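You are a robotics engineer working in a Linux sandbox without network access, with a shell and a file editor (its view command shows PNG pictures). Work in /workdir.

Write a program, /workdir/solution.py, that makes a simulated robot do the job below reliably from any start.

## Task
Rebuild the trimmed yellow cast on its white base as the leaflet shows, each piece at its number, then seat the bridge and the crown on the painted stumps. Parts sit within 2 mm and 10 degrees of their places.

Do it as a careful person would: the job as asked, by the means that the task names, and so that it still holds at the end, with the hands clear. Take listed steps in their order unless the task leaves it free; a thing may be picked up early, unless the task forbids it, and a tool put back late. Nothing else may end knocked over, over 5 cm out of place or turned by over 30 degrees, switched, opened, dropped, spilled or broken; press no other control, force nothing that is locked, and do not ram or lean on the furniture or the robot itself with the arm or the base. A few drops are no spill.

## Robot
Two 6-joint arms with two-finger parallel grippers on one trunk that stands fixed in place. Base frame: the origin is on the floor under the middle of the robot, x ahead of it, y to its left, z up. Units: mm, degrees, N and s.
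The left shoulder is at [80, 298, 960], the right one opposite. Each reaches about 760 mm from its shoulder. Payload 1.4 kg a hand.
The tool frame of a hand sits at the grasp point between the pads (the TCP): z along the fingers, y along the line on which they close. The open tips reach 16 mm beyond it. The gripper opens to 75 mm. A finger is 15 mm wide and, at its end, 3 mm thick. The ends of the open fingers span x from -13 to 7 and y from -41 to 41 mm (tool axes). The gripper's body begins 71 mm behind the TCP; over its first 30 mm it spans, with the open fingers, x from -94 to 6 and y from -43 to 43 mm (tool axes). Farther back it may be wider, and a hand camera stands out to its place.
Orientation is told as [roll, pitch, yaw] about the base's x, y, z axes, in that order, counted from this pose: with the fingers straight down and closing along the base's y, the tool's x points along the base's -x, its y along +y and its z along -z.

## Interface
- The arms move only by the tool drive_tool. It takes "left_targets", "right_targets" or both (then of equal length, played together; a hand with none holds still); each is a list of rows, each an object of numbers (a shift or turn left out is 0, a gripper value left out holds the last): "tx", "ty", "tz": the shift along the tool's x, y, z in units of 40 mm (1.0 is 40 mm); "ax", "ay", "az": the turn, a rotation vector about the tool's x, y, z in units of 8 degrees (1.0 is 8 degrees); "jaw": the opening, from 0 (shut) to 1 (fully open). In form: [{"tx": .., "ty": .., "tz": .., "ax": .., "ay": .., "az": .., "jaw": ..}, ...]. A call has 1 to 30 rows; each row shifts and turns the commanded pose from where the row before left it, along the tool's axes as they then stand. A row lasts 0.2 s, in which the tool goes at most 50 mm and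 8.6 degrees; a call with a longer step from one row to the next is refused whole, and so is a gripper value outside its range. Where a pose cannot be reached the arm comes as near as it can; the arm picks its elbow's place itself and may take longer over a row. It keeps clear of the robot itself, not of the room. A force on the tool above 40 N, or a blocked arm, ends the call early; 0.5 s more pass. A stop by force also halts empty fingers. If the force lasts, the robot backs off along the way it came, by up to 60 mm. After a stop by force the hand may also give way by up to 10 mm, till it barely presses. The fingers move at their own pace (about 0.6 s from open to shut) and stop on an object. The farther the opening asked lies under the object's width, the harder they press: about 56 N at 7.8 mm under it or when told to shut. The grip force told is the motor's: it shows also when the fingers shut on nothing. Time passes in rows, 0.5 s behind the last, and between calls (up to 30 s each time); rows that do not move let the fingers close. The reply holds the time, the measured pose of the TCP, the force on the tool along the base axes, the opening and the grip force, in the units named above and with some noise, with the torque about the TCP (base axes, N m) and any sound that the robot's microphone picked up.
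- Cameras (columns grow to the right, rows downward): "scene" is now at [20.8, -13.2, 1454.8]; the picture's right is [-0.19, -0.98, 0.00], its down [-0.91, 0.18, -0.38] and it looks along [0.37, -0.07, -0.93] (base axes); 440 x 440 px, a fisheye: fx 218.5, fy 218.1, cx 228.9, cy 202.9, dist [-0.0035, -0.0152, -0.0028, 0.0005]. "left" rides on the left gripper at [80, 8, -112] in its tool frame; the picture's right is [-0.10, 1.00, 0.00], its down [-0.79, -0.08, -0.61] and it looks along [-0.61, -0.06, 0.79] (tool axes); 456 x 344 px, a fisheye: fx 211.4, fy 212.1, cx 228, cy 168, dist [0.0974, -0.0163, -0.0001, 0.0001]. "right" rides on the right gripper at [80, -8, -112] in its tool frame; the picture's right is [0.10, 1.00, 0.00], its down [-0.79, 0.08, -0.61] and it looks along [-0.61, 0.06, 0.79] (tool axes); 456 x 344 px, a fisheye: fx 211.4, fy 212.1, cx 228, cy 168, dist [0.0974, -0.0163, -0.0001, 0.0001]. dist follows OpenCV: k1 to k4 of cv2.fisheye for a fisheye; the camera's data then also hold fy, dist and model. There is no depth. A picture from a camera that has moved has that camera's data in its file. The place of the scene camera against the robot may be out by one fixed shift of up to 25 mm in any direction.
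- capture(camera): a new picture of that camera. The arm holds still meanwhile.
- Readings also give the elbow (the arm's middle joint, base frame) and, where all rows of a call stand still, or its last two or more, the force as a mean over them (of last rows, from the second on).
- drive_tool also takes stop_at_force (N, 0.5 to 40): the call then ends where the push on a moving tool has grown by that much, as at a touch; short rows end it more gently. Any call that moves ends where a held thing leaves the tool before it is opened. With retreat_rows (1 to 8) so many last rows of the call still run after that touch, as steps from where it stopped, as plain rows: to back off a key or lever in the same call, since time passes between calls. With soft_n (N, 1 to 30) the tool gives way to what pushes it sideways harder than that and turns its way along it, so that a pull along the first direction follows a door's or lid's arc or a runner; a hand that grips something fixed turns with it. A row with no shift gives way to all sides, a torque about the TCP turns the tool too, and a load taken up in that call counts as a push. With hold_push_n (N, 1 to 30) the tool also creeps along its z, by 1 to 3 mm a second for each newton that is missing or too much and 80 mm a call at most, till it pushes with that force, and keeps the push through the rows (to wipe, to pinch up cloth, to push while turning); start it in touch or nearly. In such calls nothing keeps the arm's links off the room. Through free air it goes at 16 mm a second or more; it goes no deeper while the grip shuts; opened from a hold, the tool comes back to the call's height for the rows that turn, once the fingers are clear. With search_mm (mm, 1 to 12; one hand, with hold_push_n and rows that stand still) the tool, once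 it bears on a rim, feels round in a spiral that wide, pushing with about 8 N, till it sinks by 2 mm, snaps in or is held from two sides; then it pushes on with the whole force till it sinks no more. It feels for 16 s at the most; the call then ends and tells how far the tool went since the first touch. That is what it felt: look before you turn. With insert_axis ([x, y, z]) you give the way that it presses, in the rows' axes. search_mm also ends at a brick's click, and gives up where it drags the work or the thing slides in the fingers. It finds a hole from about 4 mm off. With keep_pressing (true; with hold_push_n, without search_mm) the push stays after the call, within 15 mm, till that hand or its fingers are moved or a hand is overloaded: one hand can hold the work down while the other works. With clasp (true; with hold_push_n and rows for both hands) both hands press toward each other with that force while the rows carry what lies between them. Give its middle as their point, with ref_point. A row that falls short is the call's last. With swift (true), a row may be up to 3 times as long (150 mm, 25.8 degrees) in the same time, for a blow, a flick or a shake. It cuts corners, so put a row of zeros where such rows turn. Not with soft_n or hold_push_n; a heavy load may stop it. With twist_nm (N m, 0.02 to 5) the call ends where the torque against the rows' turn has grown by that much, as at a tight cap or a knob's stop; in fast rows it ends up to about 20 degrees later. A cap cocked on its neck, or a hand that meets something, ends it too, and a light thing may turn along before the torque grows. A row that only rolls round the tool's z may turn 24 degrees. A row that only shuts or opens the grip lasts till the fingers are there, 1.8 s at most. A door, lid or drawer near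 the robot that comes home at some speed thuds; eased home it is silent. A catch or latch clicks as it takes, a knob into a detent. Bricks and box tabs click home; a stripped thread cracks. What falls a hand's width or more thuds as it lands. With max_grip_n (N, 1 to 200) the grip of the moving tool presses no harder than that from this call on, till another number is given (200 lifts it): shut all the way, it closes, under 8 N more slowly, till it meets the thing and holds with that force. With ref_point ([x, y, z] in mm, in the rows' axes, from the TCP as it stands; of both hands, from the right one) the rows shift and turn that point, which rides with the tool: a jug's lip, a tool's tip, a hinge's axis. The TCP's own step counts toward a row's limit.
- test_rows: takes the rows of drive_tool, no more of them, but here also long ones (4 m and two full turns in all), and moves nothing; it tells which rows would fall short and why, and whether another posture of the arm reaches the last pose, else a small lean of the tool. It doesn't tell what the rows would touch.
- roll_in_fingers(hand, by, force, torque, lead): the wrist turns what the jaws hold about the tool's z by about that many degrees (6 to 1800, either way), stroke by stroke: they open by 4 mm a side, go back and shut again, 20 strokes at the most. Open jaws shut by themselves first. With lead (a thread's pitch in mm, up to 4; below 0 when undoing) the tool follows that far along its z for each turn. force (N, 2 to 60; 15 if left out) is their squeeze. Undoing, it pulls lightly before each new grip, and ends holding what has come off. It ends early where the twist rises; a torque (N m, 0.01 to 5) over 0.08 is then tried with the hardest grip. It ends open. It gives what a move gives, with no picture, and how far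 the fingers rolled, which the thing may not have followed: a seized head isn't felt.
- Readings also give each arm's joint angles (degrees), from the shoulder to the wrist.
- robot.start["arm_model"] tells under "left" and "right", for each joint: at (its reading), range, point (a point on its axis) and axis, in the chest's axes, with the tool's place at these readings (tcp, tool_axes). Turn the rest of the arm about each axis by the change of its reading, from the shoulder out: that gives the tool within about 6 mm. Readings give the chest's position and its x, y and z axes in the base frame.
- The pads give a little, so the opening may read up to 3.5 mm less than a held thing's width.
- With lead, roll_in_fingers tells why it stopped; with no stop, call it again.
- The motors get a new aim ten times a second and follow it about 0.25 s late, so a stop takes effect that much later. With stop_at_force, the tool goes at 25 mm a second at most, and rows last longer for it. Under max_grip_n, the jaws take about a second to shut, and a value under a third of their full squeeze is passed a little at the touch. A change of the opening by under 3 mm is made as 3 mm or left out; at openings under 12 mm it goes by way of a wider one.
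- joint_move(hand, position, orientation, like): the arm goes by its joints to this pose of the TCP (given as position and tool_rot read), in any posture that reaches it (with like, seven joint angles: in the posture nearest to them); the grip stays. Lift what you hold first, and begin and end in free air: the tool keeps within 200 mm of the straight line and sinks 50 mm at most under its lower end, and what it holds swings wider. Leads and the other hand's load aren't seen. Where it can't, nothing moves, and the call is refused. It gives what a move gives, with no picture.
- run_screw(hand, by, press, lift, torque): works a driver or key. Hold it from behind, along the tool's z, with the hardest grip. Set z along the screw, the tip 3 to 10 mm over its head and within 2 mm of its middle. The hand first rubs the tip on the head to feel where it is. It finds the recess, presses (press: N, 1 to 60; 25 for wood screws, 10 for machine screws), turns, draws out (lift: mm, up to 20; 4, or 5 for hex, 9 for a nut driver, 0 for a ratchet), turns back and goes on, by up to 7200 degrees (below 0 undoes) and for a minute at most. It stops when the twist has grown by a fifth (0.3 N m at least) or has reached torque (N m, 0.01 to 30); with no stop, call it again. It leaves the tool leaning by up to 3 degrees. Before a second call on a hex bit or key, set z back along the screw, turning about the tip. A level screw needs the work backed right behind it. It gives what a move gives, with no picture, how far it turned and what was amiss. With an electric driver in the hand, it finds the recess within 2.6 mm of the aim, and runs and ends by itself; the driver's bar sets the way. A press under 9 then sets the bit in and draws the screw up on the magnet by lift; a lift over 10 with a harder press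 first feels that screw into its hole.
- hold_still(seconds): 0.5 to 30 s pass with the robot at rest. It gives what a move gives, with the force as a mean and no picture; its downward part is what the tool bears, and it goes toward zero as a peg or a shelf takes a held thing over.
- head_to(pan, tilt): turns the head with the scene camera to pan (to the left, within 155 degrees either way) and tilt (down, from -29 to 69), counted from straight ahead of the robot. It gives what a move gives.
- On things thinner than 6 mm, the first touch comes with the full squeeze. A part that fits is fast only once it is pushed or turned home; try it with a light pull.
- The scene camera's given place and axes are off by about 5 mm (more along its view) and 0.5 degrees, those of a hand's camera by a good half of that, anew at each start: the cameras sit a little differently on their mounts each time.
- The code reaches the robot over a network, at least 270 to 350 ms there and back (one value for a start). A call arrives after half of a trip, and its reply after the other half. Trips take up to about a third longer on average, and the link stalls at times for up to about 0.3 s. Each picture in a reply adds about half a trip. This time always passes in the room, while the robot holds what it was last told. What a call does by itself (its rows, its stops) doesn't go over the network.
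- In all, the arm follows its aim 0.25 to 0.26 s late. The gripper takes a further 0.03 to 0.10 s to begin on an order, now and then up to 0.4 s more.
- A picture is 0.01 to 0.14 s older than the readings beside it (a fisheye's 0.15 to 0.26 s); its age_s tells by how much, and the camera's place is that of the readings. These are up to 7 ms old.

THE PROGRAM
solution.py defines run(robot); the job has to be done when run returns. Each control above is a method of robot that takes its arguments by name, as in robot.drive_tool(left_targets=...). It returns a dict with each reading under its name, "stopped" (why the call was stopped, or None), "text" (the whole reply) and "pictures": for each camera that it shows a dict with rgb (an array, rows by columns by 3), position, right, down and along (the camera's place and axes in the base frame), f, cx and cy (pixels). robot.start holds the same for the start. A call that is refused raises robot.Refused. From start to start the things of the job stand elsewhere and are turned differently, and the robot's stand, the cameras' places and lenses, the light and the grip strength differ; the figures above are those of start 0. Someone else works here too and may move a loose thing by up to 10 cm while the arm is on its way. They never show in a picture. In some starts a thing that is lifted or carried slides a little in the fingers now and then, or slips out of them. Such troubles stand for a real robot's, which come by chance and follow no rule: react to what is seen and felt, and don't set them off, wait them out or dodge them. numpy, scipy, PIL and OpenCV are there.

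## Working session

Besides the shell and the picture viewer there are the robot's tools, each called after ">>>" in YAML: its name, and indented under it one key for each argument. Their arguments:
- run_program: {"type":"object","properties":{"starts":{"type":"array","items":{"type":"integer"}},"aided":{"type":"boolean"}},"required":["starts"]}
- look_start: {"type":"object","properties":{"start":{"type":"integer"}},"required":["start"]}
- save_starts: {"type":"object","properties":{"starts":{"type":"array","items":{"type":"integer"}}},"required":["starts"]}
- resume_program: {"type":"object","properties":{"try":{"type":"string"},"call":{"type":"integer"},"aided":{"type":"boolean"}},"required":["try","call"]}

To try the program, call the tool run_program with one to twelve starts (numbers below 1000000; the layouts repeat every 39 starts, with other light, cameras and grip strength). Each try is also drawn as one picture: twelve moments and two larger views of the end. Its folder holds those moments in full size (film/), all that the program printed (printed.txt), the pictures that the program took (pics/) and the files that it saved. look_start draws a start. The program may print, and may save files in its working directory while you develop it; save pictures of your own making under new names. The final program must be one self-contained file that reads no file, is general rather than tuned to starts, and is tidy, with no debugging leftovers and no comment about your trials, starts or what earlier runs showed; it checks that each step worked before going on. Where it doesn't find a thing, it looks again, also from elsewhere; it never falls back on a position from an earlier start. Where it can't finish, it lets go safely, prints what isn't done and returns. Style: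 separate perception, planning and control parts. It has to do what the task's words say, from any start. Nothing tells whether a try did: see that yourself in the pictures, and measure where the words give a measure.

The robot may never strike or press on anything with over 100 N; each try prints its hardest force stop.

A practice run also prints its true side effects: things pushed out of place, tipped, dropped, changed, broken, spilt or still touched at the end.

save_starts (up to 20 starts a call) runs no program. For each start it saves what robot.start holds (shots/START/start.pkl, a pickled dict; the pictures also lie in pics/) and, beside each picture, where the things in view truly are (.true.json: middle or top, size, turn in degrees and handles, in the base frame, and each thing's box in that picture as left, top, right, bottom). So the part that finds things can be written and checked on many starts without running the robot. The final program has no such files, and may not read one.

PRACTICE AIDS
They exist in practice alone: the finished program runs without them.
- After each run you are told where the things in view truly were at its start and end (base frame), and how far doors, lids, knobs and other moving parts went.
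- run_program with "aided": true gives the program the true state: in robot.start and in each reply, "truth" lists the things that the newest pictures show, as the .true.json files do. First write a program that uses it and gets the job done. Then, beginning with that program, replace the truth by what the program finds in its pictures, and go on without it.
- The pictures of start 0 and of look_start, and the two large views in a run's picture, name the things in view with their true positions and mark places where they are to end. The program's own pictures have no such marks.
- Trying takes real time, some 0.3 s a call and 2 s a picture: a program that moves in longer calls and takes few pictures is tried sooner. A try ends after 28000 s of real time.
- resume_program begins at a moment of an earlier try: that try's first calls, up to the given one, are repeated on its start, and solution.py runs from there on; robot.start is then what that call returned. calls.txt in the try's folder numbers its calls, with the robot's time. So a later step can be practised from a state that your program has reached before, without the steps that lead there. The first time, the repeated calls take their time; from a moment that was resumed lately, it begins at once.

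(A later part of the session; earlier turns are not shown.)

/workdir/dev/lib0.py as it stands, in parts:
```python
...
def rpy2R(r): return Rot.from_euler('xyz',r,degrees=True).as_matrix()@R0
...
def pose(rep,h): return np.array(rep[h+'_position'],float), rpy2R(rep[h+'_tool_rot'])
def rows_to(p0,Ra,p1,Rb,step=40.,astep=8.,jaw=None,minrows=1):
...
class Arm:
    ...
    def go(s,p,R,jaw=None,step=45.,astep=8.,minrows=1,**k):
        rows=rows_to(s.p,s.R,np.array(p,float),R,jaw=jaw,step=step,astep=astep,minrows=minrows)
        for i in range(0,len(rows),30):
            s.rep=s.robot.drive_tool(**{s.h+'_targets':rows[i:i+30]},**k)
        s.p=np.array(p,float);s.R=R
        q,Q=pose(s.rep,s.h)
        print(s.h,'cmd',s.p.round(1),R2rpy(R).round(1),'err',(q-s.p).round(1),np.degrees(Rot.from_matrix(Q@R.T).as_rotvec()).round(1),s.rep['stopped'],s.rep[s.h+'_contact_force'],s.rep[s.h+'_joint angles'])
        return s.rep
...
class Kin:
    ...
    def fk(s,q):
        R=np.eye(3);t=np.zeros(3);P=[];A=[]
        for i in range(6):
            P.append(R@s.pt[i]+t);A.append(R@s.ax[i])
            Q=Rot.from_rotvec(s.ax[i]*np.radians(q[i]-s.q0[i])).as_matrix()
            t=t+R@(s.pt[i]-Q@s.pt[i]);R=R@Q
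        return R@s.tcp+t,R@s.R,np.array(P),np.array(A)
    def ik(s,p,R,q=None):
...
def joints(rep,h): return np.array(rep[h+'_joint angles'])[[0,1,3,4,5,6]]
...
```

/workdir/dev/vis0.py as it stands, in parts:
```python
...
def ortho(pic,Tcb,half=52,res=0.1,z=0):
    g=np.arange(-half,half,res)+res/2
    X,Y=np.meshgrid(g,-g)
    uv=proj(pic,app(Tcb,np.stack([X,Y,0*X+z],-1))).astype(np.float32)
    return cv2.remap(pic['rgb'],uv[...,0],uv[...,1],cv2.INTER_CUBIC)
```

View /workdir/dev/a.png

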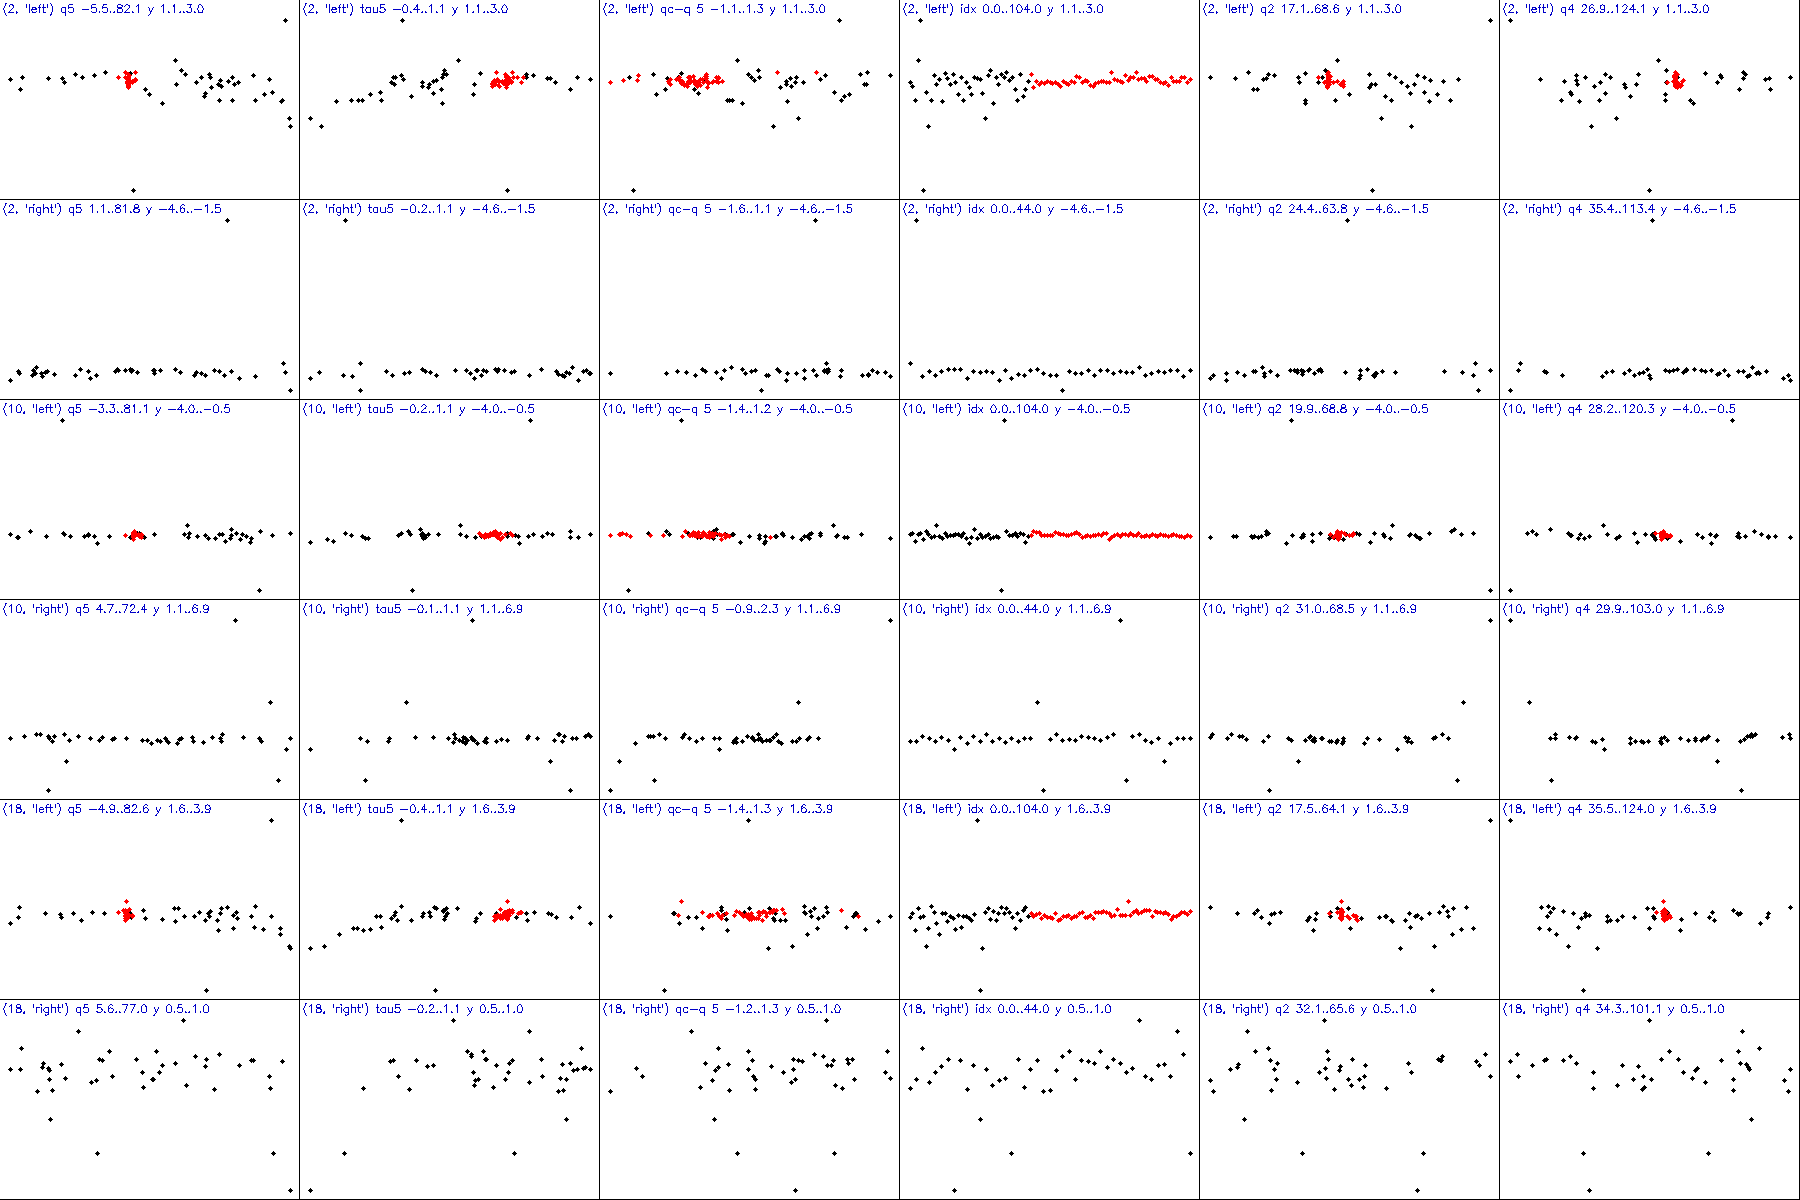

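```bash
cd /workdir; cat > dev/exp_fr.py <<'E'
def run(robot):
    h='left';a=Arm(robot,h);K=Kin(robot.start,h);log=[]
    q0=K.ik(np.array([480.,230,850]),rpy2R([0,-20,10]))[0]
    a.go(*K.fk(q0)[:2],jaw=0); a.go(*K.fk(q0)[:2],minrows=5)
    def play(qs,tag):
        rows=[]
        for q in qs:
            p,R=K.fk(q)[:2]; rows+=rows_to(a.p,a.R,p,R); a.p,a.R=p,R
        rep=robot.drive_tool(left_targets=rows)
        log.append(dict(tag=tag,qc=np.array(qs[-1]),rep={k:v for k,v in rep.items() if k.startswith('left')}))
    I=np.eye(6)
    for j in range(6):
        play([q0+I[j]*-3]*3+[q0-I[j]*1.5,q0,q0],('init',j))
        for d in np.r_[np.arange(0.1,1.6,0.1),np.arange(1.2,-2.1,-0.2)]: play([q0+I[j]*d],('ramp',j,d))
        play([q0]*2,('end',j))
    rng=np.random.default_rng(0)
    for k in range(12):
        d=rng.uniform(-.5,.5,6); q=q0+d; u=np.array([1,2,2,2,2,2.])*1.5
        play([q-u]*3+[q-u*f for f in(.8,.6,.4,.2,0,0,0)],('approach',k))
    for k in range(12):
        d=rng.uniform(-.5,.5,6); q=q0+d; u=np.array([.3,.9,.75,.55,.45,.45])
        play([q+u*f*(-1)**i for i,f in enumerate(np.linspace(3.5,0.6,20))]+[q,q],('dither',k))
    for k in range(12):
        d=rng.uniform(-.5,.5,6); q=q0+d; u=np.array([.3,.9,.75,.55,.45,.45])
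        play([q+u*f*(-1)**(i//2) for i,f in enumerate(np.linspace(2.5,0.6,24))]+[q,q],('dither2',k))
    pickle.dump(dict(log=log,start=robot.start,q0=q0),open('log.pkl','wb'))
E
cat dev/lib0.py dev/exp_fr.py | sed 's/^        print(s.h,.cmd.*$/        if s.rep["stopped"]: print(s.rep["stopped"])/' > solution.py
cat > dev/fr_an.py <<'E'
import sys; sys.path.insert(0,'dev')
from lib0 import *
from scipy.optimize import least_squares
np.set_printoptions(suppress=True,precision=2,linewidth=220)
def qest(K,rep,h):
    q=joints(rep,h);p,R=pose(rep,h);el=np.array(rep[h+'_elbow'])
    def r(x):
        t,Q,P,A=K.fk(x)
        return np.r_[(t-p)/0.1,np.degrees(Rot.from_matrix(Q@R.T).as_rotvec())/0.05,(x-q)/0.04]
    return least_squares(r,q).x
if __name__=='__main__':
  for f in sys.argv[1:]:
    D=pickle.load(open(f,'rb'));K=Kin(D['start'],'left');q0=D['q0']
    for l in D['log']: l['q']=qest(K,l['rep'],'left')
    for j in range(6):
        L=[l for l in D['log'] if l['tag'][0] in('ramp','init') and l['tag'][1]==j]
        if j==0: print('c',np.array([l['qc'][j]-q0[j] for l in L]))
        print(j,np.array([l['q'][j]-q0[j] for l in L]))
    for t in('approach','dither','dither2'):
        L=[l for l in D['log'] if l['tag'][0]==t]
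        e=np.array([l['q']-l['qc'] for l in L]); ep=np.array([K.fk(l['q'])[0]-K.fk(l['qc'])[0] for l in L])
        print(t,e.mean(0),e.std(0),ep.mean(0),ep.std(0))
E
```

```text
(no output)
```

>>> run_program:
  starts: [2,10]
  aided: true

```text
start 2: the program crashed; ended at 268 s after 219 calls; force stops 0; side effects: none; picture: runs/008_start2/film.png
truly, at the start (base frame, mm): white cast base middle [425.0, 16.0, 767.0], turned -45.0 degrees; red die middle [483.0, 77.0, 754.0], turned -148.0 degrees; gap piece middle [260.0, -79.0, 751.0], turned 46.0 degrees; blue die middle [473.0, -78.0, 754.0], turned -23.0 degrees; short front piece middle [359.0, -52.0, 755.0], turned 0.0 degrees; long front piece middle [394.0, -220.0, 755.0], turned -76.0 degrees; green die middle [270.0, 69.0, 754.0], turned -50.0 degrees; molar piece middle [334.0, -16.0, 745.0], turned -46.0 degrees; porcelain bridge middle [375.0, 94.0, 766.0], turned -45.0 degrees; wooden die rack middle [322.0, 39.0, 753.0], turned -45.0 degrees; wooden die rack middle [491.0, -131.0, 753.0], turned -45.0 degrees; bur stand middle [568.0, -235.0, 751.0], turned -45.0 degrees; black sanding drum middle [634.0, -131.0, 767.0], turned -45.0 degrees; cast leaflet middle [649.0, 126.0, 873.0], turned -50.0 degrees; blue drying rack middle [653.0, -151.0, 749.0], turned -45.0 degrees
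truly, at the end (base frame, mm): white cast base middle [425.0, 16.0, 767.0], turned -45.0 degrees; red die middle [483.0, 77.0, 754.0], turned -148.0 degrees; gap piece middle [260.0, -79.0, 751.0], turned 46.0 degrees; blue die middle [473.0, -78.0, 754.0], turned -23.0 degrees; short front piece middle [359.0, -52.0, 755.0], turned 0.0 degrees; long front piece middle [394.0, -220.0, 755.0], turned -76.0 degrees; green die middle [270.0, 69.0, 754.0], turned -50.0 degrees; molar piece middle [334.0, -16.0, 745.0], turned -46.0 degrees; porcelain bridge middle [375.0, 94.0, 766.0], turned -45.0 degrees; cast leaflet middle [652.0, 131.0, 873.0], turned -52.0 degrees; wooden die rack middle [322.0, 39.0, 753.0], turned -45.0 degrees; wooden die rack middle [491.0, -131.0, 753.0], turned -45.0 degrees; bur stand middle [568.0, -235.0, 751.0], turned -45.0 degrees; black sanding drum middle [634.0, -131.0, 767.0], turned -45.0 degrees; blue drying rack middle [653.0, -151.0, 749.0], turned -45.0 degrees
Traceback (most recent call last):
  File "solution.py", line 85, in run
    play([q+u*f*(-1)**i for i,f in enumerate(np.linspace(3.5,0.6,20))]+[q,q],('dither',k))
    ~~~~^^^^^^^^^^^^^^^^^^^^^^^^^^^^^^^^^^^^^^^^^^^^^^^^^^^^^^^^^^^^^^^^^^^^^^^^^^^^^^^^^^
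  File "solution.py", line 72, in play
    rep=robot.drive_tool(left_targets=rows)
Refused: the rows must be a list of 1 to 30 entries

start 10: the program crashed; ended at 261 s after 219 calls; force stops 0; side effects: none; picture: runs/008_start10/film.png
truly, at the start (base frame, mm): white cast base middle [457.0, 36.0, 767.0], turned 45.0 degrees; red die middle [331.0, 116.0, 754.0], turned -28.0 degrees; gap piece middle [233.0, 31.0, 751.0], turned -70.0 degrees; blue die middle [472.0, -64.0, 754.0], turned 91.0 degrees; short front piece middle [363.0, -28.0, 755.0], turned -152.0 degrees; long front piece middle [386.0, -84.0, 755.0], turned 89.0 degrees; green die middle [392.0, -164.0, 754.0], turned 32.0 degrees; molar piece middle [565.0, -155.0, 745.0], turned 23.0 degrees; porcelain bridge middle [382.0, 90.0, 766.0], turned -46.0 degrees; wooden die rack middle [328.0, 36.0, 753.0], turned -46.0 degrees; wooden die rack middle [491.0, -131.0, 753.0], turned -45.0 degrees; bur stand middle [568.0, -236.0, 751.0], turned -45.0 degrees; black sanding drum middle [634.0, -131.0, 767.0], turned -45.0 degrees; cast leaflet middle [653.0, 121.0, 873.0], turned -40.0 degrees; blue drying rack middle [653.0, -151.0, 749.0], turned -45.0 degrees; white felt wheel middle [672.0, -170.0, 763.0], turned -45.0 degrees
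truly, at the end (base frame, mm): white cast base middle [457.0, 36.0, 767.0], turned 45.0 degrees; red die middle [331.0, 116.0, 754.0], turned -28.0 degrees; gap piece middle [233.0, 31.0, 751.0], turned -70.0 degrees; blue die middle [472.0, -64.0, 754.0], turned 91.0 degrees; short front piece middle [363.0, -28.0, 755.0], turned -152.0 degrees; long front piece middle [386.0, -84.0, 755.0], turned 89.0 degrees; green die middle [392.0, -164.0, 754.0], turned 32.0 degrees; molar piece middle [565.0, -155.0, 745.0], turned 23.0 degrees; porcelain bridge middle [382.0, 90.0, 766.0], turned -46.0 degrees; cast leaflet middle [662.0, 138.0, 873.0], turned -44.0 degrees; wooden die rack middle [328.0, 36.0, 753.0], turned -46.0 degrees; wooden die rack middle [491.0, -131.0, 753.0], turned -45.0 degrees; bur stand middle [568.0, -236.0, 751.0], turned -45.0 degrees; black sanding drum middle [634.0, -131.0, 767.0], turned -45.0 degrees; blue drying rack middle [653.0, -151.0, 749.0], turned -45.0 degrees; white felt wheel middle [672.0, -170.0, 763.0], turned -45.0 degrees
Traceback (most recent call last):
  File "solution.py", line 85, in run
    play([q+u*f*(-1)**i for i,f in enumerate(np.linspace(3.5,0.6,20))]+[q,q],('dither',k))
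    ~~~~^^^^^^^^^^^^^^^^^^^^^^^^^^^^^^^^^^^^^^^^^^^^^^^^^^^^^^^^^^^^^^^^^^^^^^^^^^^^^^^^^^
  File "solution.py", line 72, in play
    rep=robot.drive_tool(left_targets=rows)
Refused: the rows must be a list of 1 to 30 entries
```

```bash
cd /workdir; python3 dev/fr_an.py runs/008*/log.pkl
```

```text
Traceback (most recent call last):
  File "/workdir/dev/fr_an.py", line 13, in <module>
    D=pickle.load(open(f,'rb'));K=Kin(D['start'],'left');q0=D['q0']
                  ~~~~^^^^^^^^
FileNotFoundError: [Errno 2] No such file or directory: 'runs/008*/log.pkl'
```

```bash
cd /workdir; sed -i 's/np.array(\[480.,230,850\]),rpy2R(\[0,-20,10\])/np.array([400.,-10,870]),rpy2R([0,-20,-30])/; s/u=np.array(\[.3,.9,.75,.55,.45,.45\])/u=np.array([.3,.9,-.75,.55,.45,.45])/; s/linspace(3.5,0.6,20)/linspace(2.5,0.6,20)/; s/rows_to(a.p,a.R,p,R); a.p/rows_to(a.p,a.R,p,R,step=49); a.p/; s/^    pickle.dump/    pickle.dump/' dev/exp_fr.py; sed -i "s/^    h='left';a=Arm(robot,h);/    r=Arm(robot,'right');r.go([250,-380,960],rpy2R([0,0,0]));h='left';a=Arm(robot,h);/" dev/exp_fr.py
cat dev/lib0.py dev/exp_fr.py | sed 's/^        print(s.h,.cmd.*$/        if s.rep["stopped"]: print(s.rep["stopped"])/' > solution.py
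```

```text
(no output)
```

>>> run_program:
  starts: [1,16]
  aided: true

```text
start 1: the program ran to its end; ended at 396 s after 243 calls; force stops 0; side effects: none; picture: runs/009_start1/film.png
truly, at the start (base frame, mm): white cast base middle [496.0, -71.0, 767.0], turned 134.0 degrees; red die middle [491.0, 61.0, 754.0], turned -30.0 degrees; blue die middle [387.0, -99.0, 754.0], turned 139.0 degrees; short front piece middle [403.0, -18.0, 760.0], turned -44.0 degrees; long front piece middle [446.0, -159.0, 755.0], turned 2.0 degrees; molar piece middle [498.0, -192.0, 745.0], turned -9.0 degrees; porcelain bridge middle [455.0, 37.0, 766.0], turned -44.0 degrees; wooden die rack middle [402.0, -19.0, 753.0], turned -44.0 degrees; cast leaflet middle [711.0, 30.0, 873.0], turned -48.0 degrees
truly, at the end (base frame, mm): white cast base middle [496.0, -71.0, 767.0], turned 134.0 degrees; red die middle [491.0, 61.0, 754.0], turned -30.0 degrees; blue die middle [387.0, -99.0, 754.0], turned 139.0 degrees; short front piece middle [403.0, -18.0, 760.0], turned -44.0 degrees; long front piece middle [446.0, -159.0, 755.0], turned 2.0 degrees; molar piece middle [498.0, -192.0, 745.0], turned -9.0 degrees; porcelain bridge middle [455.0, 37.0, 766.0], turned -44.0 degrees; wooden die rack middle [402.0, -19.0, 753.0], turned -44.0 degrees; wooden die rack middle [558.0, -208.0, 753.0], turned -45.0 degrees; cast leaflet middle [711.0, 30.0, 873.0], turned -48.0 degrees; bur stand middle [638.0, -306.0, 751.0], turned -45.0 degrees; blue drying rack middle [723.0, -221.0, 749.0], turned -45.0 degrees

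start 16: the program ran to its end; ended at 412 s after 243 calls; force stops 0; side effects: none; picture: runs/009_start16/film.png
truly, at the start (base frame, mm): white cast base middle [460.0, -68.0, 767.0], turned 150.0 degrees; gap piece middle [343.0, -40.0, 756.0], turned 131.0 degrees; blue die middle [440.0, -267.0, 754.0], turned -160.0 degrees; short front piece middle [343.0, -103.0, 755.0], turned -23.0 degrees; long front piece middle [508.0, -289.0, 755.0], turned 127.0 degrees; green die middle [406.0, -136.0, 754.0], turned -125.0 degrees; molar piece middle [421.0, -164.0, 745.0], turned -55.0 degrees; porcelain bridge middle [382.0, 44.0, 766.0], turned -42.0 degrees; wooden die rack middle [332.0, -13.0, 753.0], turned -42.0 degrees; wooden die rack middle [554.0, -135.0, 753.0], turned -41.0 degrees; bur stand middle [603.0, -271.0, 751.0], turned -45.0 degrees
truly, at the end (base frame, mm): white cast base middle [460.0, -68.0, 767.0], turned 150.0 degrees; gap piece middle [343.0, -40.0, 756.0], turned 131.0 degrees; blue die middle [440.0, -267.0, 754.0], turned -160.0 degrees; short front piece middle [343.0, -103.0, 755.0], turned -23.0 degrees; long front piece middle [508.0, -289.0, 755.0], turned 127.0 degrees; green die middle [406.0, -136.0, 754.0], turned -125.0 degrees; molar piece middle [421.0, -164.0, 745.0], turned -55.0 degrees; porcelain bridge middle [382.0, 44.0, 766.0], turned -42.0 degrees; wooden die rack middle [332.0, -13.0, 753.0], turned -42.0 degrees; wooden die rack middle [554.0, -135.0, 753.0], turned -41.0 degrees; cast leaflet middle [748.0, 19.0, 873.0], turned -48.0 degrees; bur stand middle [603.0, -271.0, 751.0], turned -45.0 degrees; blue drying rack middle [688.0, -186.0, 749.0], turned -45.0 degrees
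```

```bash
cd /workdir; python3 dev/fr_an.py runs/009*/log.pkl
```

```text
c [ 0.   0.1  0.2  0.3  0.4  0.5  0.6  0.7  0.8  0.9  1.   1.1  1.2  1.3  1.4  1.5  1.2  1.   0.8  0.6  0.4  0.2  0.  -0.2 -0.4 -0.6 -0.8 -1.  -1.2 -1.4 -1.6 -1.8 -2. ]
0 [-0.1  -0.02 -0.02  0.19  0.31  0.33  0.33  0.38  0.39  0.74  0.82  0.9   0.99  1.15  1.21  1.38  1.33  1.23  1.13  1.02  0.91  0.45  0.43  0.28 -0.11 -0.31 -0.4  -0.73 -0.81 -0.97 -1.26 -1.47 -1.65]
1 [-0.81 -0.78 -0.77 -0.68 -0.64 -0.68 -0.41 -0.27 -0.14 -0.15  0.21  0.21  0.23  0.23  0.38  0.54  0.54  0.52  0.57  0.57  0.54  0.53  0.49  0.37  0.39  0.36  0.35  0.18 -0.64 -0.66 -0.66 -0.84 -0.84]
2 [ 0.24  0.24  0.24  0.47  0.46  0.55  0.89  0.97  1.04  1.1   1.59  1.66  1.64  1.65  1.65  1.96  1.93  1.91  1.45  1.44  0.84  0.75  0.63  0.54  0.52  0.42  0.22  0.05 -0.57 -0.47 -0.55 -0.54 -0.55]
3 [-0.74 -0.66 -0.7  -0.06 -0.05 -0.06 -0.04 -0.06 -0.07  0.65  0.65  0.65  0.57  0.57  0.58  1.27  1.17  0.96  0.95  0.94  0.94  0.25  0.25 -0.14 -0.25 -0.28 -0.47 -1.09 -1.09 -1.06 -1.16 -1.85 -1.85]
4 [-0.12 -0.11 -0.11 -0.14 -0.14  0.54  0.54  0.55  0.55  0.55  0.55  0.54  1.18  1.18  1.18  1.18  1.17  1.16  1.17  1.05  1.08  1.06  0.8   0.45  0.45  0.2  -0.24 -0.22 -0.45 -0.66 -0.66 -1.13 -1.23]
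5 [-0.04 -0.07 -0.07  0.08  0.18  0.33  0.46  0.46  0.66  0.85  0.79  0.98  1.07  1.26  1.26  1.46  1.46  1.46  1.46  1.16  1.16  0.96  0.76  0.65  0.47  0.27  0.04 -0.25 -0.45 -0.63 -0.86 -0.86 -1.13]
approach [-0.17 -1.16  0.26 -0.73 -0.24 -0.04] [0.11 0.25 0.43 0.28 0.09 0.13] [ 2.96 -1.79  8.19] [1.1  0.89 0.87]
dither [ 0.1  -0.37  0.74 -0.27  0.18  0.25] [0.04 0.11 0.17 0.1  0.07 0.13] [-1.86  1.15 -0.63] [0.64 0.54 0.74]
dither2 [ 0.2  -0.25  0.51 -0.3   0.34  0.23] [0.07 0.12 0.17 0.16 0.09 0.07] [-1.28  0.13 -0.4 ] [0.46 0.52 0.79]
c [ 0.   0.1  0.2  0.3  0.4  0.5  0.6  0.7  0.8  0.9  1.   1.1  1.2  1.3  1.4  1.5  1.2  1.   0.8  0.6  0.4  0.2  0.  -0.2 -0.4 -0.6 -0.8 -1.  -1.2 -1.4 -1.6 -1.8 -2. ]
0 [-0.61 -0.49 -0.34 -0.31 -0.2  -0.08  0.06  0.32  0.54  0.55  0.62  0.82  0.83  1.07  1.1   1.26  1.13  0.99  0.98  0.91  0.84  0.59  0.38  0.23 -0.08 -0.27 -0.46 -0.68 -0.9  -1.07 -1.29 -1.47 -1.8 ]
1 [-1.41 -1.01 -1.01 -0.58 -0.58 -0.51 -0.53 -0.44 -0.27  0.13  0.15  0.16  0.19  0.17  0.6   0.66  0.65  0.66  0.61  0.59  0.59  0.59  0.6   0.57  0.42  0.41  0.26  0.16 -0.54 -0.57 -0.81 -0.86 -1.07]
2 [ 0.39  0.37  0.39  0.41  0.46  0.59  0.59  1.08  1.09  1.09  1.2   1.72  1.71  1.87  1.9   1.9   1.89  1.9   1.86  1.67  1.43  1.2   0.95  0.79  0.75  0.58  0.07 -0.14 -0.31 -0.34 -0.35 -0.96 -1.11]
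3 [-1.08 -1.   -0.98 -0.99 -0.37 -0.37 -0.37 -0.38 -0.07 -0.08 -0.07  0.25  0.27  0.28  0.58  0.58  0.68  0.78  0.79  0.03  0.09  0.09  0.1  -0.7  -0.68 -0.68 -1.3  -1.31 -1.3  -1.98 -1.98 -1.99 -2.37]
4 [-0.11 -0.15 -0.15 -0.15  0.15  0.14  0.14  0.23  0.34  0.54  0.63  0.86  0.84  0.85  0.85  1.16  1.18  1.13  1.14  1.13  1.02  0.54  0.54  0.54  0.24  0.26 -0.13 -0.36 -0.35 -0.74 -0.98 -0.97 -1.37]
5 [-0.17 -0.05  0.14  0.14  0.35  0.44  0.58  0.57  0.78  0.83  1.03  1.06  1.16  1.16  1.36  1.36  1.36  1.36  1.34  1.34  1.13  1.06  1.05  1.05  0.36  0.35 -0.03 -0.03 -0.03 -0.77 -0.82 -1.07 -1.09]
approach [-0.23 -1.17  0.23 -0.64 -0.27  0.04] [0.08 0.08 0.2  0.21 0.07 0.12] [ 3.09 -1.44  8.4 ] [0.87 1.07 1.02]
dither [ 0.02 -0.41  0.76 -0.24  0.04  0.33] [0.05 0.12 0.15 0.1  0.05 0.07] [-1.9   1.37 -0.44] [0.28 0.59 0.71]
dither2 [ 0.13 -0.38  0.68 -0.33  0.14  0.27] [0.08 0.11 0.14 0.1  0.11 0.09] [-1.73  0.46 -0.25] [0.62 0.49 0.56]
```

```bash
cd /workdir; python3 - <<'E'
import sys; sys.path.insert(0,'dev')
import pickle,numpy as np
from vis0 import *
np.set_printoptions(suppress=True,precision=2,linewidth=170)
m=np.load('dev/base_mean.npy'); k=0.982
for name,(x,y) in {'1':(141,402),'2':(159,524),'3':(196,631),'4':(332,814),'5':(754,773),'6':(879,523),'7':(898,399)}.items():
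    c=m[y-38:y+38,x-30:x+30]; w=np.clip(np.percentile(c,85)-c-0.03,0,None); Y,X=np.mgrid[y-38:y+38,x-30:x+30]
    print(name,np.round([((X*w).sum()/w.sum()+.5)/10-52,52-((Y*w).sum()/w.sum()+.5)/10],2)*k)
x,BV=pickle.load(open('dev/base_views.pkl','rb'))
print(x[:12].reshape(6,2)*k); print(x[12:].reshape(7,6)*[k,k,1,k,k,k])
# colours of the base top and the table per camera; the plate's circle
logs={s:pickle.load(open(f'runs/007_start{s}/log.pkl','rb'))['log'] for s in (2,10,18)}
for s in logs:
  for h in('left','right'):
    W=[]
    for ss,i,T,f in BV:
        if ss==s and logs[s][i]['h']==h and 'sweep' not in logs[s][i]:
            o=ortho(logs[s][i]['pic'],T,12,1).reshape(-1,3).astype(float); W.append(np.median(o,0))
    W=np.array(W); print(s,h,W[:,1].min(),W[:,1].max(),np.log(W[:,[0,2]]/W[:,1:2]).mean(0),np.log(W[:,[0,2]]/W[:,1:2]).std(0))
ims=[]
for z in(-12,-14,-16):
    acc=0;ws=0
    for s,i,T,f in BV[::3]:
        o=ortho(logs[s][i]['pic'],T,60,0.2,z=z).astype(np.float32); ok=(o.sum(2)>0)*1.
        g=o[...,1]-o[...,0]; acc=acc+g*ok;ws=ws+ok
    im=np.clip(acc/(ws+1e-3)*6+30,0,255).astype(np.uint8); cv2.circle(im,(300,300+15),int(50/k*5),255,1); ims.append(im)
cv2.imwrite('dev/a.png',np.hstack(ims))
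E
```

```text
1 [-37.21  11.31]
2 [-35.32  -0.5 ]
3 [-31.58 -10.91]
4 [-18.17 -28.92]
5 [ 22.96 -24.91]
6 [35.2  -0.39]
7 [37.2  12.27]
[[ 30.16  35.65]
 [ 41.24  23.52]
 [ 41.23  -8.66]
 [ 30.22 -30.7 ]
 [ 25.99 -33.08]
 [ 12.01 -40.81]]
[[-25.49  12.54 185.39   8.03   5.4    3.71]
 [-23.89   2.18 193.5    8.04   5.37   3.7 ]
 [-21.04  -6.49 203.07   8.04   5.34   3.72]
 [-11.57 -19.51 234.55   8.03   9.33   5.77]
 [ 14.63 -16.95 316.17   7.97   9.35   5.73]
 [ 23.99   2.22 346.49   8.01   5.28   3.61]
 [ 25.6   12.55  -5.38   8.     5.29   3.62]]
2 left 85.0 232.0 [ 0.01 -0.03] [0.01 0.01]
2 right 93.0 221.0 [ 0.01 -0.02] [0.02 0.02]
10 left 91.0 217.0 [ 0.02 -0.07] [0.01 0.01]
10 right 105.0 255.0 [ 0.04 -0.07] [0.02 0.02]
18 left 75.0 211.0 [-0.05  0.02] [0.01 0.01]
18 right 110.0 227.0 [-0.01 -0.  ] [0.02 0.01]
```

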